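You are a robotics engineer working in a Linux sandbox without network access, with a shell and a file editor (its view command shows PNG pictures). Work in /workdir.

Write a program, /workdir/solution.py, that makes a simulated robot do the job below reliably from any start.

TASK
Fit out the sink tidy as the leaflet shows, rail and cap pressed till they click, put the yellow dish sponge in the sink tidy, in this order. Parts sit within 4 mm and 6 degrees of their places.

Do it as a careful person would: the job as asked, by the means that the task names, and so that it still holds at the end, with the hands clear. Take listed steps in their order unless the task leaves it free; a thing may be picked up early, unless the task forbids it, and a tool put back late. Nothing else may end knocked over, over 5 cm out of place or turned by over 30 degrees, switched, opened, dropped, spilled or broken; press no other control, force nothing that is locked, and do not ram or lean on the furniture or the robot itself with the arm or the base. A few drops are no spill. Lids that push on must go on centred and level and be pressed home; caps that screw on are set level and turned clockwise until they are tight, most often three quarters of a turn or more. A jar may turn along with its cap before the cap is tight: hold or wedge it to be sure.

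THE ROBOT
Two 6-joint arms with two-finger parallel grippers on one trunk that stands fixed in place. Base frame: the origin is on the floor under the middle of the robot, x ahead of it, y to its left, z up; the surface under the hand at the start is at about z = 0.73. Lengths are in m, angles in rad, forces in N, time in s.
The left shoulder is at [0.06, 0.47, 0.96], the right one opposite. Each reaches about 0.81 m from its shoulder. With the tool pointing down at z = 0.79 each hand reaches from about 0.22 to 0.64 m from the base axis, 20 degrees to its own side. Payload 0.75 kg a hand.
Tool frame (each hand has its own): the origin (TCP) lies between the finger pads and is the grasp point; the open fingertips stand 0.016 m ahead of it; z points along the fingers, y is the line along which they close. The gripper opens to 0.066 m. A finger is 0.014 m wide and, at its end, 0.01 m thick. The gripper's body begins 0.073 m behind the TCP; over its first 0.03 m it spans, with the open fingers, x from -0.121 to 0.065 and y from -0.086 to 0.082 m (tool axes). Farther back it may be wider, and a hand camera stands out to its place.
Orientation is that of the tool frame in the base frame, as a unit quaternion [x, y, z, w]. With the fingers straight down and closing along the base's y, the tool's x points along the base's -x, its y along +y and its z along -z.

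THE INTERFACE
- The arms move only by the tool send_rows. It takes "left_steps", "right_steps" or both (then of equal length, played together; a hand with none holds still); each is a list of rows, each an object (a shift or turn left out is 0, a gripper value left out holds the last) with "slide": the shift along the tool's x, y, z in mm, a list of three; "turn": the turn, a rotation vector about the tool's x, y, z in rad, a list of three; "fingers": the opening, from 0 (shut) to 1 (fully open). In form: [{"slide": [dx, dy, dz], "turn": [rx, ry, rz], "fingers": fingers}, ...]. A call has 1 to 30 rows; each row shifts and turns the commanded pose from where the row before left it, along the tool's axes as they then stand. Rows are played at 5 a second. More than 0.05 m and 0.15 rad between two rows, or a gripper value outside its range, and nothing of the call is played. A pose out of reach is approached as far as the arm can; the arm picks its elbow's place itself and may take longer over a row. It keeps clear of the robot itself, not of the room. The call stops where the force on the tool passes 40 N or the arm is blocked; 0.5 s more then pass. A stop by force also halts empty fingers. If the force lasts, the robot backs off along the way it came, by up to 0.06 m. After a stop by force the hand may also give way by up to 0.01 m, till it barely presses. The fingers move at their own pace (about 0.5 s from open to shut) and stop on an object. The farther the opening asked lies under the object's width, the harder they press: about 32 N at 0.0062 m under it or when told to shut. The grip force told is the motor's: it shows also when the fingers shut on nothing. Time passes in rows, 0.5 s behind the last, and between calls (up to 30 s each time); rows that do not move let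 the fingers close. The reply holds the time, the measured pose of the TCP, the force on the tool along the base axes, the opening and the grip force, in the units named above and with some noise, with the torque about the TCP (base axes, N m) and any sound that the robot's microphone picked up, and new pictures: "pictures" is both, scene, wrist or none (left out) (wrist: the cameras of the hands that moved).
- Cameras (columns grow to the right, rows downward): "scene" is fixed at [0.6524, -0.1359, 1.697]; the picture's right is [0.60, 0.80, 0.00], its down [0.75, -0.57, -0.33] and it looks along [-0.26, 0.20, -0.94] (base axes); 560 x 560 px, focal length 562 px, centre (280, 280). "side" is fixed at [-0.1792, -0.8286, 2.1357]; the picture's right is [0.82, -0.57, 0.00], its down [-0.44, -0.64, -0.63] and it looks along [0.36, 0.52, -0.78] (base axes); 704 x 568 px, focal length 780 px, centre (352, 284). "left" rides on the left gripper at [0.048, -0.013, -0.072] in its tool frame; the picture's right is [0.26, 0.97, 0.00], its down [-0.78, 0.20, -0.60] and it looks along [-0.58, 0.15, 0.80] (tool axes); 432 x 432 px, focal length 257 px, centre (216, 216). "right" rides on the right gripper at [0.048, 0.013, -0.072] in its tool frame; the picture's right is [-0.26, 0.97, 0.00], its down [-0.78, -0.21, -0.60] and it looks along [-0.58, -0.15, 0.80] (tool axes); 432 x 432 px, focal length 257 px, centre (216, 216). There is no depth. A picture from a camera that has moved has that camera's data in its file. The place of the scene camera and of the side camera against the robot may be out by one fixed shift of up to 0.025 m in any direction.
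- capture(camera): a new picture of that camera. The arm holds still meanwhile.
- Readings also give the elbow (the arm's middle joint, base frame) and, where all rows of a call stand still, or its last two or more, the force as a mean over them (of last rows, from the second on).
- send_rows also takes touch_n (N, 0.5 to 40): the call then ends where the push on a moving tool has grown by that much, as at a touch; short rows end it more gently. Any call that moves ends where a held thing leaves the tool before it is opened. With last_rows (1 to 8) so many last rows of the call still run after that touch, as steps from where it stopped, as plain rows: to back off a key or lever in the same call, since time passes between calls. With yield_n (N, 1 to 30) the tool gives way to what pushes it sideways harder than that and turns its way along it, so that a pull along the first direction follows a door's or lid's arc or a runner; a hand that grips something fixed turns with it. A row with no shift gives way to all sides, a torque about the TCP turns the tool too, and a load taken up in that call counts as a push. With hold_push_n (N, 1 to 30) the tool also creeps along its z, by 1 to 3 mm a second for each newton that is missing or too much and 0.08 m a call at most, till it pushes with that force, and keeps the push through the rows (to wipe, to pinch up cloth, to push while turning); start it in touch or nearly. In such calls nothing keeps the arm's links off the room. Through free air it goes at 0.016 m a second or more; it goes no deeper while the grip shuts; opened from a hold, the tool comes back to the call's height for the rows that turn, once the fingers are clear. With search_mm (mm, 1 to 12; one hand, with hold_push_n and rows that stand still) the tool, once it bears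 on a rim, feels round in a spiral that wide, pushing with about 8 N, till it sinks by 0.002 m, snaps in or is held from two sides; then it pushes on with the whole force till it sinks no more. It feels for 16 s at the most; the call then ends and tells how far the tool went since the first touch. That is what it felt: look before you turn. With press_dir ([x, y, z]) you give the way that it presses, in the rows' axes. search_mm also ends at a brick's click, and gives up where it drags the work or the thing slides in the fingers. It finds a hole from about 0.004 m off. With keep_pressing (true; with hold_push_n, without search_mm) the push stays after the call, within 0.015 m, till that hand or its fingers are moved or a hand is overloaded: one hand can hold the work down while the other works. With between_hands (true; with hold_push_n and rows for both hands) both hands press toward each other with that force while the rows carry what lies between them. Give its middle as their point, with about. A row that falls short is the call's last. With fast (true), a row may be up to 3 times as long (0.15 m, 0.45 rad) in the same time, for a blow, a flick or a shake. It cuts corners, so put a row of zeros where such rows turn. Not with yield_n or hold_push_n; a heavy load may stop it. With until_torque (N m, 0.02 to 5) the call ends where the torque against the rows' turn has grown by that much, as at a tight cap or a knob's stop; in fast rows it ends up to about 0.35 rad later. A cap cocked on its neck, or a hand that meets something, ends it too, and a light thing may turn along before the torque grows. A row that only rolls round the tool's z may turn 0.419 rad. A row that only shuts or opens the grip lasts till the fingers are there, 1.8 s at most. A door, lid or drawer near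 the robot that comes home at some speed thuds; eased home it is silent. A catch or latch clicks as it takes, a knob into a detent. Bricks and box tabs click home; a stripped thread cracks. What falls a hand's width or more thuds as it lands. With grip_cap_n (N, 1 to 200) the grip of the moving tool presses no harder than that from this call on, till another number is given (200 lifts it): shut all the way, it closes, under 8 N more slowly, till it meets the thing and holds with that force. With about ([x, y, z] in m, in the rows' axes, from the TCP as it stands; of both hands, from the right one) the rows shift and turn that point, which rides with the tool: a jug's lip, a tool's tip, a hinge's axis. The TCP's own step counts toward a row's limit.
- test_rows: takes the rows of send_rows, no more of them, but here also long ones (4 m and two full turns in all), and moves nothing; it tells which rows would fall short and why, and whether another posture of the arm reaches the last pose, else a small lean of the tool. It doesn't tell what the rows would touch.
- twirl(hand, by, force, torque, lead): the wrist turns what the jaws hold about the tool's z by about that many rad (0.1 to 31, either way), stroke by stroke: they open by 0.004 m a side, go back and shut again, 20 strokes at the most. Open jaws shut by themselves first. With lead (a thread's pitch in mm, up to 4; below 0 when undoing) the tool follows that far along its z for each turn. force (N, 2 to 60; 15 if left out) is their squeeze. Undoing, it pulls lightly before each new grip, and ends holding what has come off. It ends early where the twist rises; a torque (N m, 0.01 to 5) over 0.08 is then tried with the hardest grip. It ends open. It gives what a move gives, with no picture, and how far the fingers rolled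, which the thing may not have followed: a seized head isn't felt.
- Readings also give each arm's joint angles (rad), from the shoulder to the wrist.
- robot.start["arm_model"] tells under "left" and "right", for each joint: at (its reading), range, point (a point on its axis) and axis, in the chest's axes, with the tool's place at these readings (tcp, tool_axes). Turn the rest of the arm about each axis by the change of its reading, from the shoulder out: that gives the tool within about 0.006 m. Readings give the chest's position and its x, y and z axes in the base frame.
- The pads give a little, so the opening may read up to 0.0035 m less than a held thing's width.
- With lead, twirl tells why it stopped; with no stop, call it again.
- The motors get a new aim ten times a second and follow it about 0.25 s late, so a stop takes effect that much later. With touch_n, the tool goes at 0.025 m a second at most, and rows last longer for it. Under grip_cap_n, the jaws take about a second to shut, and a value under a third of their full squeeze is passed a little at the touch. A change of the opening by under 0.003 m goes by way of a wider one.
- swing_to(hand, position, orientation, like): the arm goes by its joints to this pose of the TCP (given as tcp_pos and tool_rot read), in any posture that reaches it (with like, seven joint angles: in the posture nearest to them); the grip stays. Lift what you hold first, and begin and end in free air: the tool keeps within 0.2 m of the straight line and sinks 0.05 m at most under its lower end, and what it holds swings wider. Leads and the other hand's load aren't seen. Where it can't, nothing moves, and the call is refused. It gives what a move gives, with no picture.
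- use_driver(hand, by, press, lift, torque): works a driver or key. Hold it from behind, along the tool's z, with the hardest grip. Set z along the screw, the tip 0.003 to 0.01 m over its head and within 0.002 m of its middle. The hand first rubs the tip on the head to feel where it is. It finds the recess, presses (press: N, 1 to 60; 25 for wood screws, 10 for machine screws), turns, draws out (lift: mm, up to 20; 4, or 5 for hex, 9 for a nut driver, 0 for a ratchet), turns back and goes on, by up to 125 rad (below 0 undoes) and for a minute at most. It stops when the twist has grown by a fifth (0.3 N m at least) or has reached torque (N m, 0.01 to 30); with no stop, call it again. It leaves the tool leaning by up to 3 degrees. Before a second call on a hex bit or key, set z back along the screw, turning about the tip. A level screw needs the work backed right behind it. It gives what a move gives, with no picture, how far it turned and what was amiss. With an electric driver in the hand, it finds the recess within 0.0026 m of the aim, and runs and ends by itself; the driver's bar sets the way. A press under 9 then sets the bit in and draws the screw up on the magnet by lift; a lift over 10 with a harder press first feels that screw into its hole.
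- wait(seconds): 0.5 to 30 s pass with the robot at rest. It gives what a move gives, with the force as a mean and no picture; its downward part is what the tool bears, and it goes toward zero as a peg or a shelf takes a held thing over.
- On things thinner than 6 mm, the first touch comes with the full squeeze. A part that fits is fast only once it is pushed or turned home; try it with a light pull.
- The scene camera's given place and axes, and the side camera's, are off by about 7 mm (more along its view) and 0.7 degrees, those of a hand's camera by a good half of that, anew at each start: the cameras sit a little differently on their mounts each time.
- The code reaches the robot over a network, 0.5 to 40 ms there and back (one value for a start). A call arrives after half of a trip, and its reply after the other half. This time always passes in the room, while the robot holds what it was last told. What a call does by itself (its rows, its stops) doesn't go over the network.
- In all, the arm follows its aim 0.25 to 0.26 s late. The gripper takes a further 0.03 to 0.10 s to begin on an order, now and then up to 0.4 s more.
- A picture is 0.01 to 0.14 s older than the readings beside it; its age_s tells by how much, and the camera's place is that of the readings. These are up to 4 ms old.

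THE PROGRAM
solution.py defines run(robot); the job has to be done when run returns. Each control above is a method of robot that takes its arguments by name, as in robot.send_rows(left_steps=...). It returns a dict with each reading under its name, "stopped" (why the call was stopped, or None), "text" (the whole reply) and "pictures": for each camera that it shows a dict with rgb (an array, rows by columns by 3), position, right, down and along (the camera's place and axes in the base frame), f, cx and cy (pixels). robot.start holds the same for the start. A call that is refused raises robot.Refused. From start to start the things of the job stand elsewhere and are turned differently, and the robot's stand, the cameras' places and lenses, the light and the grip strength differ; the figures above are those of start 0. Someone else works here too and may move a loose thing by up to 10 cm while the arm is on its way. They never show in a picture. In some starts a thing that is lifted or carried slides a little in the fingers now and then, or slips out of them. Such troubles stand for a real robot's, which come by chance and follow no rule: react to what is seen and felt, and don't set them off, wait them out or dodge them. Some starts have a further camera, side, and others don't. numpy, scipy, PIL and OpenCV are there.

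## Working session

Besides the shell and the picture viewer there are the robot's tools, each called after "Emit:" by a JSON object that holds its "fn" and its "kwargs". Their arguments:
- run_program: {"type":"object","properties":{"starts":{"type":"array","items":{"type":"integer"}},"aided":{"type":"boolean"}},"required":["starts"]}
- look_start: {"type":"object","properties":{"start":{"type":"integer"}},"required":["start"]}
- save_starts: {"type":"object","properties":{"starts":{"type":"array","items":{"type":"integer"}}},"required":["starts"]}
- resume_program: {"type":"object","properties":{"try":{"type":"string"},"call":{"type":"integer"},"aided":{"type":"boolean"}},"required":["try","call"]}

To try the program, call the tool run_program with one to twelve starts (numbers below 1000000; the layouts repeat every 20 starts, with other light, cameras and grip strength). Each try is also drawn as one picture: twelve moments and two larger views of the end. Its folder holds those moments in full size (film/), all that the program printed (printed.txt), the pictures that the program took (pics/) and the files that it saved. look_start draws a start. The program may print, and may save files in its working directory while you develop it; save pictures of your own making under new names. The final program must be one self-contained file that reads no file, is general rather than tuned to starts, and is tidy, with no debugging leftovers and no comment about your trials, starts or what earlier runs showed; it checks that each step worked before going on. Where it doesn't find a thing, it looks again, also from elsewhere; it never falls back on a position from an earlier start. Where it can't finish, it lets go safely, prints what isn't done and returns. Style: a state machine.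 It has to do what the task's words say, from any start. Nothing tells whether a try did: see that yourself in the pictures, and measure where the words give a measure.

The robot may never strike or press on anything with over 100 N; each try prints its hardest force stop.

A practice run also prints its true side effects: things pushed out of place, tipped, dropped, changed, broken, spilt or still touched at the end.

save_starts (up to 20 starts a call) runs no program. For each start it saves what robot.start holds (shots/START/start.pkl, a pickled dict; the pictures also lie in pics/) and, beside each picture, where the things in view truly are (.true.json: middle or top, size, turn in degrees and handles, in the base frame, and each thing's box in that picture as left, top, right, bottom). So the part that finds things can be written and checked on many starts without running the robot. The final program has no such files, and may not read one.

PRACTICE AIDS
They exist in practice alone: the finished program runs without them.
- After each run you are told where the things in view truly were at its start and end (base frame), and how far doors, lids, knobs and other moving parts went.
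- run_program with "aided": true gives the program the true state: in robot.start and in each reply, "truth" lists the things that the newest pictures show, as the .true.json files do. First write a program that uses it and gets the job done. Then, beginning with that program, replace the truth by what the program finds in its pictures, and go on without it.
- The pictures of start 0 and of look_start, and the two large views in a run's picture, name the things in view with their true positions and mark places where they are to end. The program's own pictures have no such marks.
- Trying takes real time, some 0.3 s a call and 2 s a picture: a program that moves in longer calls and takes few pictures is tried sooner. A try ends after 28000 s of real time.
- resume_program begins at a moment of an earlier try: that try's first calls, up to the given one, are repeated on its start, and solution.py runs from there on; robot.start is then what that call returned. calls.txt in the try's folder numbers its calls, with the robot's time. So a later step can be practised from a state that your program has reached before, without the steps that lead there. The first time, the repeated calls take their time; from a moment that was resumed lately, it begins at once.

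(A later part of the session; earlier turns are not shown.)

```bash
cd /workdir && cat src/a_geom.py src/b_shape.py src/c_models.py src/d_view.py
```

```text
from collections import Counter
from copy import deepcopy
from dataclasses import dataclass, replace
from functools import cached_property
from itertools import product

import cv2
import numpy as np
from scipy.ndimage import distance_transform_edt, map_coordinates, maximum_filter
from scipy.spatial import ConvexHull
from scipy.spatial.transform import Rotation

DEG = np.pi / 180
MM = 0.001
TABLE_Z = 0.73
UP = np.array([0.0, 0.0, 1.0])
HANDS = ("left", "right")
inv = np.linalg.inv
norm = np.linalg.norm


# ---------------------------------------------------------------- poses

def rot(v):
    return cv2.Rodrigues(np.asarray(v, float))[0]


def rotvec(T):
    return Rotation.from_matrix(T[:3, :3]).as_rotvec()


def pose(R=None, p=(0, 0, 0)):
    T = np.eye(4)
    if R is not None:
        T[:3, :3] = R
    T[:3, 3] = p
    return T


def shift(x, y=None, z=None):
    return pose(None, x if y is None else (x, y, z))


def rx(a):
    c, s = np.cos(a), np.sin(a)
    return np.array([[1, 0, 0], [0, c, -s], [0, s, c]])


def ry(a):
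    c, s = np.cos(a), np.sin(a)
    return np.array([[c, 0, s], [0, 1, 0], [-s, 0, c]])


def rz(a):
    c, s = np.cos(a), np.sin(a)
    return np.array([[c, -s, 0], [s, c, 0], [0, 0, 1]])


def on_table(x, y, yaw=0.0):
    return pose(rz(yaw), (x, y, TABLE_Z))


def yaw_of(T):
    return np.arctan2(T[1, 0], T[0, 0])


def tilt_of(T):
    return np.arccos(np.clip(T[2, 2], -1, 1))


def wrap(a, period=2 * np.pi):
    return (a + period / 2) % period - period / 2


def apply(T, points):
    return np.asarray(points, float) @ T[:3, :3].T + T[:3, 3]


def nudge(T, d):
    """T shifted by d[:3] and turned by d[3:] about its own origin, in base axes."""
    return pose(rot(d[3:]) @ T[:3, :3], T[:3, 3] + d[:3])


def gap(A, B):
    """The nudge that takes A to B."""
    return np.r_[B[:3, 3] - A[:3, 3], rotvec(B @ inv(A))]


def tool_pose(p, yaw=0.0, pitch=0.0, roll=0.0):
    """Fingers down, turned by yaw; pitch leans them to the way the camera faces, roll sideways."""
    return pose(rz(yaw) @ ry(np.pi - pitch) @ rx(roll), p)


# ---------------------------------------------------------------- shapes

NOTHING, BLUE, ORANGE, WOOD, BLACK, YELLOW, PALE, STEEL, SLOT, RIM, HOLE, CHROME, BRISTLE, INK, FINGER, MASK = range(16)


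class Shape:
    """A rigid union of convex solids, each given as (material, corner points)."""

    def __init__(self, solids):
        self.solids = [points for _, points in solids]
        self.points = np.vstack(self.solids)
        self.material = np.array([m for m, _ in solids])
        planes, first, edges, faces, owner, count = [], [], [], [], [], 0
        for k, (_, points) in enumerate(solids):
            hull = ConvexHull(points)
            first.append(sum(map(len, planes)))
            planes.append(np.unique(hull.equations.round(6), axis=0))
            for i, j in np.argwhere(hull.neighbors > np.arange(len(hull.neighbors))[:, None]):
                a, b = hull.equations[i], hull.equations[hull.neighbors[i, j]]
                if a[:3] @ b[:3] < 0.99999:
                    edges.append(np.delete(hull.simplices[i], j) + count)
                    faces.append((a, b))
                    owner.append(k)
            count += len(points)
        self.planes, self.first = np.vstack(planes), np.array(first)
        self.edges, self.faces, self.owner = np.array(edges), np.array(faces), np.array(owner)
        self.centres = np.array([np.mean(p, axis=0) for _, p in solids])
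        self.middle = (self.points.min(0) + self.points.max(0)) / 2
        self.radius = norm(self.points - self.middle, axis=1).max()

    @cached_property
    def dots(self):
        """Points all over the surface."""
        spacing, dots = np.clip(self.radius / 18, 0.005, 0.015), []
        for corners in self.solids:
            for a, b, c in corners[ConvexHull(corners).simplices]:
                n = 1 + int(max(norm(b - a), norm(c - a)) / spacing)
                u, v = np.triu_indices(n + 1)
                dots.append(a + np.outer(u, b - a) / n + np.outer(n - v, c - a) / n)
        dots = np.vstack(dots)
        return dots[np.unique((dots / spacing).round(), axis=0, return_index=True)[1]]

    def cast(self, origin, rays):
        """Depth and solid that each ray meets first; inf where it meets none."""
        depth, solid = np.full(len(rays), np.inf), np.zeros(len(rays), int)
        near = norm(np.cross(rays, self.middle - origin), axis=1) < self.radius * norm(rays, axis=1)
        if near.any():
            slope = self.planes[:, :3].astype("f4") @ rays[near].T.astype("f4") + np.float32(1e-12)
            t = -(self.planes @ np.r_[origin, 1]).astype("f4")[:, None] / slope
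            enter = np.maximum.reduceat(np.where(slope < 0, t, -9), self.first)
            leave = np.minimum.reduceat(np.where(slope > 0, t, 9), self.first)
            enter = np.where((enter < leave) & (enter > 0), enter, np.inf)
            depth[near], solid[near] = enter.min(0), enter.argmin(0)
        return depth, solid

    def distance(self, points):
        """A lower bound of each point's distance from the shape, below zero inside."""
        return np.maximum.reduceat(self.planes[:, :3] @ points.T + self.planes[:, 3:], self.first).min(0)


def box(x0, x1, y0, y1, z0, z1):
    return MM * np.array([(x, y, z) for x in (x0, x1) for y in (y0, y1) for z in (z0, z1)], float)


def disc(r, z, x=0.0, y=0.0, n=24):
    a = np.arange(n) * 2 * np.pi / n
    r = r * (1 + 3.3 / n ** 2)
    return MM * np.c_[x + r * np.cos(a), y + r * np.sin(a), np.full(n, z)]


def turned(profile, x=0.0, y=0.0, n=24):
    """A convex solid of revolution from (radius, height) pairs."""
    return np.vstack([disc(r, z, x, y, n) for r, z in profile])


def rounded(hx, hy, r, z, x=0.0, y=0.0):
    a = np.array([k * 90 + j * 30 for k in range(4) for j in range(4)]) * DEG
    sx, sy = np.repeat([1, -1, -1, 1], 4), np.repeat([1, 1, -1, -1], 4)
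    return MM * np.c_[x + sx * (hx - r) + r * np.cos(a), y + sy * (hy - r) + r * np.sin(a), np.full(16, z)]


def rod(a, b, r, n=16):
    a, b = np.array(a, float) * MM, np.array(b, float) * MM
    u = (b - a) / norm(b - a)
    circle = disc(r, 0, n=n) @ np.array([np.cross([0, 1, 0], u), [0, 1, 0], u])
    return np.vstack([a + circle, b + circle])


# ---------------------------------------------------------------- the things, in mm

def tidy_solids():
    """Origin under the middle of the body; x points to the pockets, y to the sockets."""
    rings = [rounded(124.8, 62.2, 4, 0), rounded(128, 65.7, 5, 32.1), rounded(128, 65.7, 5, 34.1),
             rounded(126.8, 64.5, 3.8, 35.1), rounded(122.3, 59.7, 1.5, 1.5), rounded(124, 61.7, 1, 35.1)]
    pieces = [[4 * k + j for j in range(4)] for k in range(4)] + [[4 * k + 3, (4 * k + 4) % 16] for k in range(4)]
    solids = [(BLUE, np.vstack([ring[piece] for ring in rings])) for piece in pieces]
    solids += [(BLUE, box(-123, 123, -60, 60, 1.5, 5)),
               (BLUE, box(62.3, 65.9, -61, 61, 1, 34.2)), (RIM, box(62.3, 65.9, -57, 57, 34.2, 34.25)),
               (BLUE, box(64.1, 124, -1.8, 1.8, 1, 34.2)), (RIM, box(68, 120, -1.8, 1.8, 34.2, 34.25))]
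    for x in (-106.2, 44.0):
        solids += [(BLUE, turned([(9, 0), (9, 34.3)], x, 73.6, 16)), (HOLE, turned([(4.2, 34.3), (4.2, 34.35)], x, 73.6, 16))]
    return solids


def grid_solids():
    solids = [(STEEL, box(-89.1, 89.1, -57.5, 57.5, 3.3, 4.8))]
    for s in (1, -1):
        solids += [(SLOT, box(x - 1.5, x + 1.5, s * 5.2, s * 48.9, 4.8, 4.85)) for x in np.linspace(-70, 70, 11)]
        tab = [rounded(5.8 - e, 18 - e, 3.5 - e, z, s * 87) for e, z in ((2, 41.8), (0, 43.8), (0, 57.1), (2, 59.1))]
        solids += [(BLACK, np.vstack(tab)), (MASK, box(s * 84, s * 87, -16, 16, 4.8, 41.8))]
    return solids


def rail_solids():
    """Origin midway between the feet of the legs."""
    bend = [(58.7 + 16.3 * np.cos(a), 98.3 + 16.3 * np.sin(a)) for a in np.linspace(0, np.pi / 2, 4)]
    wire = [(75, 0)] + bend + [(44.8, 114.6)]
    return [(BLACK, rod((-44.8, 0, 114.6), (44.8, 0, 114.6), 7.2))] + [
        (CHROME, rod((s * a[0], 0, a[1]), (s * b[0], 0, b[1]), 3.7, 12)) for s in (1, -1) for a, b in zip(wire, wire[1:])]


def bowl_solids():
    bands = ((STEEL, ((98, 0), (94, 0), (123, 73), (119, 73))), (RIM, ((124, 73), (118, 73), (124, 74), (118, 74))))
    return [(material, MM * np.array([(r * np.cos(b), r * np.sin(b), z) for b in (a, a + np.pi / 12) for r, z in band]))
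            for a in np.arange(24) * np.pi / 12 for material, band in bands]


def leaflet_solids():
    """A card that leans back from its lower edge, with the larger drawings on it."""
    lean = ry(-60 * DEG).T
    drawing = np.array([(h, y, z) for h, y in ((3, 45), (25, 18), (0, -45), (-27, -18)) for z in (0, 0.5)])
    centres = ((196, 152), (187, 52), (176, -49), (182, -150), (52, 53), (60, -50), (64, -151))
    return [(PALE, box(0, 306, -210, 210, -3, 0) @ lean)] + [(INK, MM * (drawing + (h, y, 0)) @ lean) for h, y in centres]


def finger_solids(side):
    """In the tool frame, with the pad at y = 0."""
    tip = [(x, y, 15.6) for x in (-1.1, 8.8) for y in (-0.1, 1.6)]
    middle = [(x, y, -25) for x in (-15.3, 17) for y in (3.7, 19)]
    root = [(x, y, z) for x, z, ys in ((25, -37, (5, 19)), (30, -49, (6, 25)), (-26, -56, (7, 24)), (10, -67, (8, 24)))
            for y in ys]
    return [(FINGER, MM * np.array(tip + middle) * [1, side, 1]), (MASK, MM * np.array(middle + root) * [1, side, 1])]


SHAPES = {name: Shape(solids) for name, solids in {
    "tidy": tidy_solids(),
    "grid": grid_solids(),
    "rail": rail_solids(),
    "block": [(WOOD, box(-94.5, 94.5, -24.8, 24.8, 0, 39.3))],
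    "bottle": [(ORANGE, turned([(23.5, 0), (25.7, 3), (25.7, 37.2)])), (PALE, turned([(25.7, 37.2), (25.7, 71.6)])),
               (ORANGE, turned([(25.7, 71.6), (25.7, 78.1), (23.8, 83.5), (14.4, 92.8)])),
               (ORANGE, turned([(13.8, 92.8), (13.8, 96.9)], n=16)),
               (ORANGE, turned([(9.2, 96.9), (9.2, 105.1), (8, 106.3)], n=16))],
    "cap": [(BLACK, turned([(13.6, 0), (13.6, 16.6), (12.6, 17.6)])), (BLACK, turned([(4.5, 17.6), (3.8, 26.4)], n=12))],
    "brush": [(BRISTLE, turned([(24.6, 0), (20.8, 23.7)])),
              (WOOD, turned([(20.8, 23.7), (22.8, 26.7), (22.8, 35.8), (12.4, 43.4)])),
              (WOOD, turned([(12.4, 48.8), (18.7, 56.6), (18.6, 72.1), (11.6, 77), (4, 78)])),
              (MASK, turned([(12, 43.4), (12, 48.8)], n=12))],
    "sponge": [(YELLOW, box(-43, 43, -27, 27, 7, 32)), (MASK, box(-43, 43, -27, 27, 0, 7))],
    "bowl": bowl_solids(),
    "leaflet": leaflet_solids(),
    "stand": [(MASK, box(-60, 178, -640, 640, 790, 833))],
    "finger+": finger_solids(1),
    "finger-": finger_solids(-1),
    "gripper": [(MASK, box(-22, 22, -86, 86, -100, -73)), (MASK, box(-121, -20, -28, 28, -135, -73)),
                (MASK, box(-30, 30, -38, 38, -225, -90))],
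    "lens": [(MASK, box(36, 66, -26, 26, -98, -71))],
    "forearm": [(MASK, box(-30, 300, -38, 38, -30, 30))],
    "upper arm": [(MASK, box(-35, 35, -45, 45, -30, 330))],
}.items()}
# ---------------------------------------------------------------- pictures

def ramp(x, low, high):
    return np.clip((x - low) / (high - low), 0, 1)


def coldness(colour):
    return (colour[..., 2] - colour[..., 0]) / (colour[..., 2] + colour[..., 0] + 0.12)


def looks_like(colour):
    """How well white-balanced colours fit each material, from 0 to 1."""
    light, cold = colour[..., 1], coldness(colour)
    blue, warm = ramp(cold, 0.04, 0.11), ramp(-cold, 0.05, 0.14)
    pale = (1 - blue) * (1 - warm) * ramp(light, 0.3, 0.45)
    black = ramp(light, 0.52, 0.36) * (1 - warm) * ramp(cold, 0.16, 0.09)
    fits = {BLUE: blue, RIM: blue, ORANGE: warm, WOOD: warm, YELLOW: warm, BRISTLE: ramp(-cold, 0.02, 0.08),
            BLACK: black, FINGER: black, SLOT: 1 - warm, HOLE: 1 - warm,
            PALE: pale, STEEL: np.maximum(pale, 0.5 * blue), INK: ramp(light, 0.85, 0.65)}
    return np.stack([fits.get(material, np.ones_like(light)) for material in range(MASK + 1)], -1)


class View:
    """One picture, with the place of its camera as the robot gave it."""

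    def __init__(self, name, picture):
        self.name = name
        self.given = pose(np.array([picture[k] for k in ("right", "down", "along")]).T, picture["position"])
        self.given[:3, :3] = rot(rotvec(self.given))
        self.T = self.given.copy()
        self.f, self.centre = picture["f"], np.array([picture["cx"], picture["cy"]]) - 0.5
        self.rgb = picture["rgb"]
        self.size = np.array(self.rgb.shape[1::-1])
        self.white = self.table_colour()

    def table_colour(self):
        """The colour of the bare table, or failing that of the pale parts of the picture."""
        pixels = np.mgrid[0:self.size[0]:6, 0:self.size[1]:6].reshape(2, -1).T
        colours = self.rgb[pixels[:, 1], pixels[:, 0]].astype(float)
        spots = self.on_plane(pixels, TABLE_Z)
        pale = (np.ptp(colours, axis=1) < 0.26 * colours.max(1)) & (colours[:, 1] > 0.6 * np.percentile(colours[:, 1], 93))
        table = pale & (abs(spots[:, 0] - 0.48) < 0.24) & (abs(spots[:, 1]) < 0.45)
        colours = colours[table if table.sum() > 150 else pale if pale.any() else slice(None)]
        return np.median(colours[colours[:, 1] >= np.percentile(colours[:, 1], 35)], axis=0) + 1

    def project(self, points):
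        local = (np.asarray(points) - self.T[:3, 3]) @ self.T[:3, :3]
        return local[..., :2] / np.maximum(local[..., 2:], 1e-3) * self.f + self.centre

    def depth(self, points):
        return (np.asarray(points) - self.T[:3, 3]) @ self.T[:3, 2]

    def rays(self, pixels):
        flat = (np.asarray(pixels, float) - self.centre) / self.f
        return np.concatenate([flat, np.ones_like(flat[..., :1])], -1) @ self.T[:3, :3].T

    def on_plane(self, pixels, z):
        rays = self.rays(pixels)
        return self.T[:3, 3] + rays * (z - self.T[2, 3]) / np.minimum(rays[..., 2:], -1e-3)

    def inside(self, pixels, margin=0):
        return np.all((pixels >= margin) & (pixels <= self.size - 1 - margin), axis=-1)

    def sample(self, pixels):
        """White-balanced colours at the pixels."""
        return np.stack([map_coordinates(self.rgb[..., c], [pixels[..., 1], pixels[..., 0]], "f4", order=1, mode="nearest")
                         for c in range(3)], -1) / self.white

    def cast(self, scene, pixels):
        """Depth, scene entry and material seen at the pixels; scene lists (shape, pose)."""
        rays = self.rays(pixels)
        depth, which, material = np.full(len(rays), np.inf), np.full(len(rays), -1), np.zeros(len(rays), int)
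        for k, (shape, T) in enumerate(scene):
            d, solid = shape.cast(apply(inv(T), self.T[:3, 3]), rays @ T[:3, :3])
            hit = d < depth
            depth[hit], which[hit], material[hit] = d[hit], k, shape.material[solid[hit]]
        return depth, which, material


class Outline:
    """Points on the visible outlines of one shape in one view, and the picture's edges that match them."""

    def __init__(self, view, scene, k):
        shape, T = scene[k]
        facing = shape.faces @ np.r_[apply(inv(T), view.T[:3, 3]), 1] > 0
        index = np.flatnonzero((facing[:, 0] != facing[:, 1]) & (shape.material[shape.owner] != MASK))
        ends = apply(T, shape.points[shape.edges[index]])
        depth = view.depth(ends)
        index, ends = index[depth.min(1) > 0.015], ends[depth.min(1) > 0.015]
        length = np.minimum(norm(np.diff(view.project(ends), axis=1)[:, 0], axis=1), 1000)
        spacing = np.clip(length.sum() / 40, 2, 4)
        marks = np.arange(spacing / 2, length.sum(), spacing)
        e = np.searchsorted(np.cumsum(length), marks)
        self.edge, self.along = index[e], (np.cumsum(length)[e] - marks) / length[e]
        corners = shape.points[shape.edges[self.edge]]
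        self.local = corners[:, 0] + self.along[:, None] * (corners[:, 1] - corners[:, 0])
        points = apply(T, self.local)
        self.pixel = view.project(points)
        tangent = np.diff(view.project(ends[e]), axis=1)[:, 0]
        self.normal = tangent[:, ::-1] * [1, -1] / (norm(tangent, axis=1)[:, None] + 1e-9)
        inward = view.project(points + 0.01 * (apply(T, shape.centres[shape.owner[self.edge]]) - points)) - self.pixel
        self.normal *= np.where((inward * self.normal).sum(1) > 0, -1, 1)[:, None]
        self.inner = shape.material[shape.owner[self.edge]]
        self.plain = ~np.isin(self.inner, (BRISTLE, STEEL)) & ((self.inner != BLUE) | (self.local[:, 2] > 0.012))
        self.keep(view.inside(self.pixel, 3))
        n, depth = len(self.edge), view.depth(apply(T, self.local))
        d, which, material = view.cast(scene, np.vstack([self.pixel + s * self.normal for s in (-0.4, 0.4, 2, -2)]))
        d, which, material = d.reshape(4, n), which.reshape(4, n), material.reshape(4, n)
        self.outer = material[1]
        seen = (which[0] == k) & (material[0] == self.inner) & (d[1] > depth - 0.004)
        seen &= (which[3] == k) | (d[3] > depth)
        self.keep(seen & (material[1] == material[2]) & contrasts(self.inner, self.outer))

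    def keep(self, chosen):
        for key, value in vars(self).items():
            setattr(self, key, value[chosen])

    def match(self, view, reach):
        """Looks up to reach pixels to both sides of each point for an edge with the right colours."""
        steps = np.arange(-np.ceil(reach) - 2.5, np.ceil(reach) + 2.6, 0.5)
        line = self.pixel[:, None] + steps[:, None] * self.normal[:, None]
        side = (self.normal[:, ::-1] * [1, -1])[:, None]
        colour = sum(view.sample(line + s * side) for s in (-1, 0, 1)) / 3
        n, rows = len(steps), np.arange(len(self.pixel))
        change = colour[:, 5:n - 3] - colour[:, 3:n - 5]
        light = change.mean(2)
        strength = np.sqrt(light ** 2 + 4 * ((change - light[..., None]) ** 2).mean(2))
        fits = looks_like(colour)
        inner, outer = fits[rows, :, self.inner], fits[rows, :, self.outer]
        glossy = (self.inner == BLACK) & (self.outer == ORANGE)
        inner[glossy] = ramp(-coldness(colour[glossy]), 0.4, 0.25)
        fit = np.maximum(inner[:, :n - 8], inner[:, 1:n - 7]) * np.maximum(outer[:, 8:], outer[:, 7:-1])
        own = np.isin(self.inner, COLOURED) & (self.outer == NOTHING)
        fit[own] *= (1 - np.minimum(inner[own, 8:], inner[own, 7:-1])) * ramp(colour[own, 8:, 1], 0.2, 0.33)
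        darker = np.isin(self.inner, (BLACK, FINGER, SLOT, HOLE))
        fit[darker] *= light[darker] > 0
        fit[self.inner == RIM] *= light[self.inner == RIM] < 0
        peak = (strength[:, 1:-1] >= strength[:, :-2]) & (strength[:, 1:-1] > strength[:, 2:])
        quality = peak * fit[:, 1:-1] * np.sqrt(ramp(strength[:, 1:-1], 0.015, 0.2)) * view.inside(line[:, 5:-5], 2)
        best = (quality * np.exp(-0.5 * (steps[5:-5] / (0.7 * reach)) ** 2)).argmax(1)
        a, b, c = (strength[rows, best + j] for j in range(3))
        self.offset = steps[best + 5] + 0.25 * (a - c) / np.minimum(a - 2 * b + c, -1e-9) * peak[rows, best]
        self.quality = np.where(quality[rows, best] > 0.2, quality[rows, best], 0)
        self.target = self.pixel + self.offset[:, None] * self.normal
        return self

    def agreed(self):
        """For each plainly visible point, whether the picture has its edge where the model has it."""
        return ((self.quality > 0) & (abs(self.offset) < 1.2))[self.plain]


WARM = (ORANGE, WOOD, YELLOW, BRISTLE)
COLOURED = WARM + (BLUE, BLACK, FINGER)


def contrasts(inner, outer):
    """Whether an outline between these two materials shows in a picture."""
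    return ~((inner == outer) | np.isin(outer, (FINGER, MASK)) | np.isin(inner, WARM) & np.isin(outer, WARM)
             | (inner == PALE) & (outer == NOTHING) | (inner == FINGER) & (outer == BLACK)
             | (inner == RIM) & (outer != BLUE) | (inner == BLUE) & np.isin(outer, (RIM, HOLE)))
```

```bash
cd /workdir && cat src/e_kin.py src/f_belief.py src/g_find.py
```

```text
# ---------------------------------------------------------------- arm geometry

UPPER_ARM, ELBOW_BEND, FOREARM, WRIST = np.hypot(0.3, 0.06), np.arctan2(0.06, 0.3), 0.3, 0.1997
LOWEST_JOINTS = np.array([-2.0, -1.0, 0.5, -1.9, 0.25, -2.9])
HIGHEST_JOINTS = np.array([2.0, 1.15, 2.6, 1.9, 2.1, 2.9])
FLANGE = ry(np.pi / 2)
SHOULDER = {"left": np.array([0.06, 0.47, 0.96]), "right": np.array([0.06, -0.47, 0.96])}


def links(hand, q):
    """Poses of upper arm, forearm and tool at these joint angles, and the tool's Jacobian."""
    upper = pose(rz(q[0]) @ ry(q[1] + ELBOW_BEND), SHOULDER[hand])
    fore = pose(rz(q[0]) @ ry(q[1] + q[2] - np.pi / 2), upper[:3, 3] + UPPER_ARM * upper[:3, 2])
    wrist = fore[:3, 3] + FOREARM * fore[:3, 0]
    R = fore[:3, :3] @ rx(q[3]) @ ry(q[4])
    tool = pose(R @ rx(q[5]) @ FLANGE, wrist + WRIST * R[:, 0])
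    axes = np.array([UP, upper[:3, 1], upper[:3, 1], fore[:3, 0], R[:, 1], R[:, 0]])
    pivots = np.array([upper[:3, 3], upper[:3, 3], fore[:3, 3], wrist, wrist, wrist])
    return upper, fore, tool, np.vstack([np.cross(axes, tool[:3, 3] - pivots).T, axes.T])


def forward(hand, q):
    return links(hand, q)[2]


def backward(hand, T):
    """Joint angles for a tool pose; out of reach the arm is stretched towards it."""
    wrist = T[:3, 3] - WRIST * T[:3, 2] - SHOULDER[hand]
    d = np.clip(norm(wrist), 0.05, UPPER_ARM + FOREARM - 1e-5)
    waist = np.arctan2(wrist[1], wrist[0])
    lift = np.arccos(wrist[2] / norm(wrist)) - np.arccos((UPPER_ARM ** 2 + d ** 2 - FOREARM ** 2) / (2 * UPPER_ARM * d))
    elbow = np.pi - np.arccos((UPPER_ARM ** 2 + FOREARM ** 2 - d ** 2) / (2 * UPPER_ARM * FOREARM))
    M = (rz(waist) @ ry(lift + elbow - np.pi / 2)).T @ T[:3, :3] @ FLANGE.T
    return np.array([waist, lift - ELBOW_BEND, elbow + ELBOW_BEND, np.arctan2(M[1, 0], -M[2, 0]),
                     np.arccos(np.clip(M[0, 0], -1, 1)), np.arctan2(M[0, 1], M[0, 2])])


def room_in_joints(q):
    return min((q - LOWEST_JOINTS).min(), (HIGHEST_JOINTS - q).min())


def read_pose(reply, hand):
    return pose(Rotation.from_quat(reply[hand + "_tool_rot"]).as_matrix(), reply[hand + "_tcp_pos"])


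# ---------------------------------------------------------------- what is believed about the world

def spread(shift_mm, turn_deg):
    return np.r_[np.broadcast_to(shift_mm, 3) * MM, np.broadcast_to(turn_deg, 3) * DEG]


def lever(p):
    """How a nudge of a frame moves a frame fixed to it at the offset p."""
    A = np.eye(6)
    A[:3, 3:] = np.cross(p, np.eye(3))
    return A


def both(R):
    return np.kron(np.eye(2), R)


class Belief:
    """One Kalman filter over the arms' flaws, the cameras' mounts and the poses of all things.

    Every frame hangs on a parent: the table (None), a hand, or another thing.
    """

    def __init__(self, start):
        self.parent, self.local, self.slot, self.P = {}, {}, {}, np.zeros((0, 0))
        self.joints, self.width, self.offsets, self.mount = {}, {}, {}, {}
        self.things, self.whites = [], {}
        self.take(start)
        for hand in HANDS:
            self.offsets[hand] = np.zeros(6)
            self.reserve(hand + " joints", np.full(6, 0.035))
            self.hang(hand + " base", None, on_table(0.4, 0), spread(3, 0.3))
            self.hang(hand, None, np.eye(4), spread(2, 0.3))
            self.mount[hand] = inv(read_pose(start, hand)) @ View(hand, start["pictures"][hand]).given
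            self.hang(hand + " camera", hand, self.mount[hand], spread(2.5, 0.3))
            usual = backward(hand, tool_pose((0.42, SHOULDER[hand][1] / 3, 0.82)))
            J = self.tool(hand, usual)[1][:3]
            self.refine(lambda: [(J, np.zeros(3), np.full(3, 0.007 ** -2))], 1)
        self.hang("stand", None, np.eye(4), spread(1, 0.1))
        self.hang("scene camera", None, View("scene", start["pictures"]["scene"]).given, spread(16, 0.6))

    def save(self):
        return deepcopy(vars(self))

    def restore(self, state):
        vars(self).update(deepcopy(state))

    def take(self, reply):
        """Notes the arms' readings; each move leaves the tool a little less certain."""
        for hand in HANDS:
            q = backward(hand, read_pose(reply, hand))
            if hand in self.slot:
                self.loosen(hand, spread(0.35, 0.09) * np.sqrt(min(1, abs(q - self.joints[hand]).max() / 0.1)))
            self.joints[hand], self.width[hand] = q, reply[hand + "_width"]

    def view(self, name, picture):
        view = View(name, picture)
        self.whites.setdefault(name, []).append(view.white)
        view.white = np.median(self.whites[name], axis=0)
        view.T = self.pose(name + " camera")
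        return view

    def reserve(self, name, sigma):
        if name not in self.slot:
            self.slot[name] = slice(len(self.P), len(self.P) + 6)
            self.P = np.pad(self.P, (0, 6))
        self.P[self.slot[name]] = self.P[:, self.slot[name]] = 0
        self.loosen(name, sigma)

    def loosen(self, name, sigma):
        self.P[self.slot[name], self.slot[name]] += np.diag(np.square(sigma))

    def hang(self, name, parent, local, sigma):
        self.parent[name], self.local[name] = parent, local.copy()
        self.reserve(name, sigma)
        if name in SHAPES and name not in self.things:
            self.things.append(name)

    def forget(self, name):
        if name in self.things:
            self.things.remove(name)

    def trackable(self):
        return [name for name in self.things if name not in ("stand", "bowl", "leaflet")]

    def footing(self, hand):
        """How the arm as a whole stands off its given place."""
        return self.local[hand + " base"] @ shift(-0.4, 0, -TABLE_Z)

    def tool(self, hand, q):
        """The true tool pose at read joint angles, and its Jacobian."""
        base, frame = self.local[hand + " base"], self.footing(hand)
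        _, _, T, arm = links(hand, q + self.offsets[hand])
        T, J = frame @ T, np.zeros((6, len(self.P)))
        J[:, self.slot[hand + " joints"]] = both(frame[:3, :3]) @ arm
        J[:, self.slot[hand + " base"]] = lever(T[:3, 3] - base[:3, 3])
        J[:, self.slot[hand]] = both(T[:3, :3])
        return T @ self.local[hand], J

    def joints_for(self, hand, T):
        """The readings at which the tool truly has this pose."""
        return backward(hand, inv(self.footing(hand)) @ T @ inv(self.local[hand])) - self.offsets[hand]

    def locate(self, name):
        """A frame's pose in the base frame, and how it changes with the filter's state."""
        if name is None:
            return np.eye(4), np.zeros((6, len(self.P)))
        if name in HANDS:
            return self.tool(name, self.joints[name])
        frame, J = self.locate(self.parent[name])
        T = frame @ self.local[name]
        J = lever(T[:3, 3] - frame[:3, 3]) @ J
        J[:, self.slot[name]] += both(frame[:3, :3])
        return T, J

    def pose(self, name):
        return self.locate(name)[0]

    def doubt(self, name, other=None, point=(0, 0, 0)):
        """The largest standard deviation of a point of one frame against another frame."""
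        (T, J), (frame, K) = self.locate(name), self.locate(other)
        p = apply(T, point)
        D = (lever(p - T[:3, 3]) @ J - lever(p - frame[:3, 3]) @ K)[:3]
        return np.sqrt(np.linalg.eigvalsh(D @ self.P @ D.T)[-1])

    def robot_parts(self, hand, q=None, width=None):
        """The parts of an arm as key: (shape, pose), as it stands or at other readings."""
        q, half = (self.joints[hand], self.width[hand] / 2) if q is None else (q, width / 2)
        upper, fore, T, _ = links(hand, q + self.offsets[hand])
        T = self.footing(hand) @ T @ self.local[hand]
        parts = {"finger+": T @ shift(0, half, 0), "finger-": T @ shift(0, -half, 0), "gripper": T, "lens": T,
                 "forearm": fore, "upper arm": upper}
        return {(hand, part): (SHAPES[part], T) for part, T in parts.items()}

    def scene(self, view):
        """Everything that a camera may see, as name: (shape, pose)."""
        scene = {name: (SHAPES[name], self.pose(name)) for name in self.things}
        for hand in HANDS:
            scene.update({key: part for key, part in self.robot_parts(hand).items()
                          if hand != view.name or "finger" in key[1]})
        return scene

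    def refine(self, measure, rounds):
        """An iterated update; measure() lists (Jacobian, residual, weight) at the present estimate, or nothing when done."""
        prior, moved = inv(self.P), np.zeros(len(self.P))
        H = prior
        for _ in range(rounds):
            terms = list(measure())
            if not terms:
                break
            H = prior + sum(J.T @ (weight[:, None] * J) for J, _, weight in terms)
            step = np.linalg.solve(H, sum(J.T @ (weight * residual) for J, residual, weight in terms) - prior @ moved)
            moved += step
            self.local = {name: nudge(T, step[self.slot[name]]) for name, T in self.local.items()}
            self.offsets = {hand: q + step[self.slot[hand + " joints"]] for hand, q in self.offsets.items()}
        self.P = inv(H)
        self.P = (self.P + self.P.T) / 2

    def pixel_jacobian(self, view, frame, points, normals):
        """How points riding on a frame move along the normals in a picture."""
        (T, J), (camera, K) = self.locate(frame), self.locate(view.name + " camera")
        flat = (view.project(points) - view.centre) / view.f
        g = np.c_[normals, -(flat * normals).sum(1)] * (view.f / view.depth(points))[:, None] @ camera[:3, :3].T
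        return np.c_[g, np.cross(points - T[:3, 3], g)] @ J - np.c_[g, np.cross(points - camera[:3, 3], g)] @ K

    def pin(self, view, name, seen):
        """Draws the estimate towards the rough pose at which a search saw a thing in a view."""
        shape = SHAPES[name]
        local = np.repeat(shape.middle + 0.5 * shape.radius * np.array([[1, 0, 0], [-1, 0, 0], [0, 1, 0], [0, -1, 0]]), 2, 0)
        targets, normals = view.project(apply(seen, local)), np.tile(np.eye(2), (4, 1))

        def measure():
            view.T = self.pose(view.name + " camera")
            points = apply(self.pose(name), local)
            offsets = ((targets - view.project(points)) * normals).sum(1)
            return [(self.pixel_jacobian(view, name, points, normals), offsets, np.full(8, 2.5 ** -2))]
        self.refine(measure, 3)
        view.T = self.pose(view.name + " camera")

    def fit(self, views, names):
        """Fits the outlines of the named things; tells for each (points in sight, share that match)."""
        reach, outlines, calm = {}, {}, []

        def measure():
            if sum(calm) == 2:
                return
            for view in views:
                view.T = self.pose(view.name + " camera")
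                scene = self.scene(view)
                for key in names:
                    T, last = scene[key][1], outlines.pop((view, key), None)
                    outline = Outline(view, list(scene.values()), list(scene).index(key))
                    if len(outline.pixel) < 6:
                        continue
                    J = self.pixel_jacobian(view, key if key in SHAPES else key[0], apply(T, outline.local), outline.normal)
                    if last is None:
                        r = min(2 + 3 * np.sqrt(((J @ self.P) * J).sum(1).max()), 24)
                    else:
                        moved = norm(view.project(apply(T, last.local)) - last.pixel, axis=1).max()
                        r = np.clip(2 + 3 * moved, 0.55 * reach[view, key], reach[view, key])
                    r = reach[view, key] = max(r, FINE_REACH)
                    outlines[view, key] = outline.match(view, r)
                    weight = outline.quality / (1 + (outline.offset / max(0.6, r / 3)) ** 2)
                    weight *= np.where(outline.plain & ~np.isin(outline.inner, (CHROME, RIM)), 1, 0.3)
                    weight *= (outline.inner != SLOT) | (r < 5)
                    yield J, outline.offset, weight / max(0.35, r / 7) ** 2 / (1 + weight.sum() / 25)
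            calm.append(all(reach[key] == FINE_REACH for key in outlines))
        self.refine(measure, 10)
        for view in views:
            view.T = self.pose(view.name + " camera")
            view.outlines = {key: outline for (seen_in, key), outline in outlines.items() if seen_in is view}
        agreed = {key: np.concatenate([[]] + [v.outlines[key].agreed() for v in views if key in v.outlines]) for key in names}
        return {key: (len(a), a.mean()) for key, a in agreed.items() if len(a)}


FINE_REACH = 2.5


# ---------------------------------------------------------------- searching a picture for a thing

WORK_AREA = ((0.14, 0.82), (-0.62, 0.62))
TELLTALE = {"tidy": BLUE, "grid": BLACK, "rail": BLACK, "block": WOOD, "bottle": ORANGE, "cap": BLACK, "brush": WOOD,
            "sponge": YELLOW, "bowl": RIM, "leaflet": INK}
HUES = {ORANGE: (0, 0.71), WOOD: (0.62, 0.96), YELLOW: (0.94, 2)}
ROUND = ("bottle", "cap", "brush", "bowl")


class Stencil:
    """Points within and just around a thing's telltale colour, as it rests in a given way."""

    def __init__(self, name, rest):
        shape, cell = SHAPES[name], 1.5 * MM
        points = apply(rest, shape.points)
        self.margin = {"tidy": 7, "block": 5, "sponge": 5, "bowl": 4, "leaflet": 7}.get(name, 3) * MM
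        low, high = points.min(0) - 3 * self.margin, points.max(0) + 3 * self.margin
        x, y = np.mgrid[low[0]:high[0]:cell, low[1]:high[1]:cell]
        rays = np.c_[x.ravel(), y.ravel(), np.full(x.size, -5.0)]
        depth, solid = shape.cast(apply(inv(rest), 5 * UP), rays @ rest[:3, :3])
        mask = (np.isfinite(depth) & (shape.material[solid] == TELLTALE[name])).reshape(x.shape)
        z = np.where(np.isfinite(depth), 5 - 5 * depth, 0).reshape(x.shape)
        inward = distance_transform_edt(mask) * cell
        outward, nearest = distance_transform_edt(~mask, return_indices=True)
        edge = min(self.margin, 0.7 * inward.max())
        within = evenly(np.argwhere((inward >= edge) & (inward <= 2 * edge + cell)))
        beside = evenly(np.argwhere(abs(outward * cell - 1.4 * self.margin) < cell / 2))
        within, beside = tuple(within.T), tuple(beside.T)
        closest = tuple(nearest[:, beside[0], beside[1]])
        self.within = np.c_[x[within], y[within], z[within]]
        self.top = np.c_[x[beside], y[beside], z[beside] if name == "leaflet" else maximum_filter(z * mask, 9)[closest]]
        self.normal = np.c_[x[beside] - x[closest], y[beside] - y[closest]]
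        coloured = points[shape.edges[shape.material[shape.owner] == TELLTALE[name]].ravel()]
        self.foot = self.top[:, 2] if name == "leaflet" else np.full(len(self.top), coloured[:, 2].min())


def evenly(items, count=48):
    return items[np.random.default_rng(0).permutation(len(items))[np.arange(count) % len(items)]]


def cue(view, scene, name):
    """How much each pixel speaks for the named thing, leaving out what other things explain."""
    material, colour = TELLTALE[name], view.rgb / view.white.astype("f4")
    if material == RIM:
        grey = cv2.GaussianBlur(colour[..., 1], (0, 0), 0.8)
        fits = ramp(np.hypot(*np.gradient(grey)), 0.01, 0.06)
    elif material == BLUE:
        fits = ramp(coldness(colour), 0.03, 0.06)
    else:
        fits = looks_like(colour)[..., material]
    if material in HUES:
        green = (colour[..., 1] + 0.02) / (colour[..., 0] + 0.02)
        fits *= ramp(np.minimum(green - HUES[material][0], HUES[material][1] - green), -0.04, 0.04)
    fits = np.ascontiguousarray(fits, "f4")
    for key, (shape, T) in scene.items():
        if key != name:
            for k in np.flatnonzero(np.isin(shape.material, (material, FINGER, MASK, INK))):
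                points = apply(T, shape.points[np.unique(shape.edges[shape.owner == k])])
                if view.depth(points).min() > 0.005:
                    cv2.fillConvexPoly(fits, cv2.convexHull(view.project(points).round().astype("i4")), 0.3)
    return np.pad(fits, 1, constant_values=0.3)


def search(view, fits, name, rest, area, count=3):
    """The best few (score, pose) of a thing resting in a given way within an area of the table."""
    stencil = Stencil(name, rest)

    def lookup(points):
        pixels = np.clip(view.project(points).round().astype(int) + 1, 0, view.size + 1)
        return fits[pixels[..., 1], pixels[..., 0]]
    anchor = stencil.within[0]
    (low, high), step = np.transpose(area), 0.8 * stencil.margin
    (x0, y0), (x1, y1) = low - norm(anchor[:2]), high + norm(anchor[:2])
    spots = np.mgrid[x0:x1:step, y0:y1:step].reshape(2, -1).T
    spots = np.c_[spots, np.full(len(spots), TABLE_Z + anchor[2])]
    upright = tilt_of(rest) < 0.1
    turns = np.arange(0, np.pi if upright else 2 * np.pi, stencil.margin / SHAPES[name].radius)
    turns = [0.0] if upright and name in ROUND else np.arange(-0.3, 0.3, 0.04) if name == "leaflet" else turns
    spots = spots if name in ("bowl", "leaflet") else spots[lookup(spots) > 0.5]
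    found = []
    for yaw in turns:
        R = rz(yaw)
        origins = spots - R @ anchor
        origins = origins[np.all((origins[:, :2] > low) & (origins[:, :2] < high), axis=1)]
        score = np.zeros(len(origins))
        for k in range(0, 48, 8):
            part = slice(k, k + 8)
            beside = origins[:, None] + stencil.top[part] @ R.T
            facing = (view.T[:2, 3] - origins[:, :2]) @ (stencil.normal[part] @ R[:2, :2].T).T > 0
            beside[..., 2] = np.where(facing, TABLE_Z + stencil.foot[part], beside[..., 2])
            score += (lookup(origins[:, None] + stencil.within[part] @ R.T) - lookup(beside)).sum(1)
            keep = score > 0.2 * (k + 4)
            origins, score = origins[keep], score[keep]
        found += [(score[i] / 48, pose(R, origins[i]) @ rest) for i in np.argsort(-score)[:20]]
    best = []
    for score, T in sorted(found, key=lambda f: -f[0]):
        if len(best) < count and all(norm(T[:3, 3] - other[:3, 3]) > 0.025 for _, other in best):
            best.append((score, T))
    return best


def around(T, reach):
    return [(max(x - reach, low), min(x + reach, high)) for x, (low, high) in zip(T[:2, 3], WORK_AREA)]


def align(belief, view):
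    """Turns a camera that is unsure of its aim onto the large things that are already known."""
    for name in ("tidy", "sponge", "block", "bottle"):
        if name not in belief.things or belief.parent[name] is not None or view.name == "scene":
            continue
        view.T, T = belief.pose(view.name + " camera"), belief.pose(name)
        doubt = belief.doubt(name, view.name + " camera")
        if view.inside(view.project(T[:3, 3]), 20) and doubt * view.f > 4 * view.depth(T[:3, 3]) > 0:
            fits = cue(view, belief.scene(view), name)
            for score, seen in search(view, fits, name, np.eye(4), around(T, 4 * doubt), 1):
                turn = 0 if name in ROUND else wrap(yaw_of(seen) - yaw_of(T), np.pi)
                if score > 0.6 and abs(turn) < 0.25:
                    belief.pin(view, name, pose(rz(turn) @ T[:3, :3], seen[:3, 3]))


def discover(belief, views, name, rests=(np.eye(4),), area=WORK_AREA):
    """Searches views for a thing and, if it is there, puts it into the belief afresh."""
    guesses = []
    for view in views:
        view.T = belief.pose(view.name + " camera")
        fits = cue(view, belief.scene(view), name)
        guesses += [(score, T, view) for rest in rests for score, T in search(view, fits, name, rest, area)]
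    if name == "tidy":
        guesses += [(score, T @ pose(rz(np.pi)), view) for score, T, view in guesses]
    guesses.sort(key=lambda guess: -guess[0])
    before, best, merit = belief.save(), None, 0
    for score, T, view in guesses[:5]:
        if score < (0.2 if name == "bowl" else 0.4) or score + 1 < merit:
            break
        level = tilt_of(T) < 0.1 and name != "sponge"
        belief.hang(name, None, T, spread((60, 60, 0.3), (0.15, 0.15, 15)) if level else spread((60, 60, 3), (3, 3, 15)))
        if name == "block" and "rail" not in belief.parent:
            belief.hang("rail", name, shift(0, 0, 0.008), spread((1, 1, 0.3), (1.5, 0.3, 0.5)))
        belief.pin(view, name, T)
        count, share = (99, 1) if name in ("bowl", "leaflet") else belief.fit(views, [name]).get(name, (0, 0))
        if count >= 8 and share > 0.6 and score + share > merit:
            best, merit = belief.save(), score + share
        belief.restore(before)
    belief.restore(best or before)
    return best is not None



def overall(support):
    return sum(count * share for count, share in support.values()) / max(1, sum(count for count, _ in support.values()))


def refind(belief, views, name):
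    """Tries the old place of a thing, then its close surroundings, then a search; tells whether one of them fits."""
    before, T = belief.save(), belief.pose(name)
    wider = spread((5, 1, 5), (4, 8, 4)) if belief.parent[name] in HANDS else spread((5, 5, 0), (0, 0, 4))
    best, merit = None, 0.45
    for margin, sigma in ((0, np.zeros(6)), (0.12, wider)):
        belief.loosen(name, sigma)
        count, share = belief.fit(views, [name]).get(name, (0, 0))
        note("  refind", name, margin, count, share)  # dev
        if count >= ENOUGH and share - margin > merit:
            best, merit = belief.save(), share - margin
        belief.restore(before)
    if merit < 0.55 and belief.parent[name] is None and any(view.name == "scene" for view in views):
        if discover(belief, views, name, area=around(T, 0.13)):
            note("  moved", name, gap(T, belief.pose(name)) / spread(1, 1))  # dev
            return True
    belief.restore(best or before)
    return best is not None


def track(belief, views):
    """Brings the belief up to date with new pictures; tells for each thing in sight whether it was found."""
    names = belief.trackable()
    before = belief.save()
    support = belief.fit(views, names)
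    if overall(support) < 0.6:
        belief.restore(before)
        for view in views:
            if view.name in HANDS:
                belief.loosen(view.name, spread(3, 1))
        looser = belief.save()
        other = belief.fit(views, names)
        note("  loose hands", overall(support), overall(other))  # dev
        if overall(other) > overall(support) + 0.15:
            before, support = looser, other
    doubtful = [name for name, (count, share) in support.items() if count >= ENOUGH and share < 0.62]
    note("  support", *["%s %d/%d" % (n, c, 100 * s) for n, (c, s) in support.items()])  # dev
    found = {name: True for name, (count, _) in support.items() if count >= ENOUGH}
    if doubtful or overall(support) < 0.6:
        belief.restore(before)
        belief.fit(views, [name for name in names if name not in doubtful])
        for name in doubtful:
            found[name] = refind(belief, views, name)
    return found


ENOUGH = 12
```

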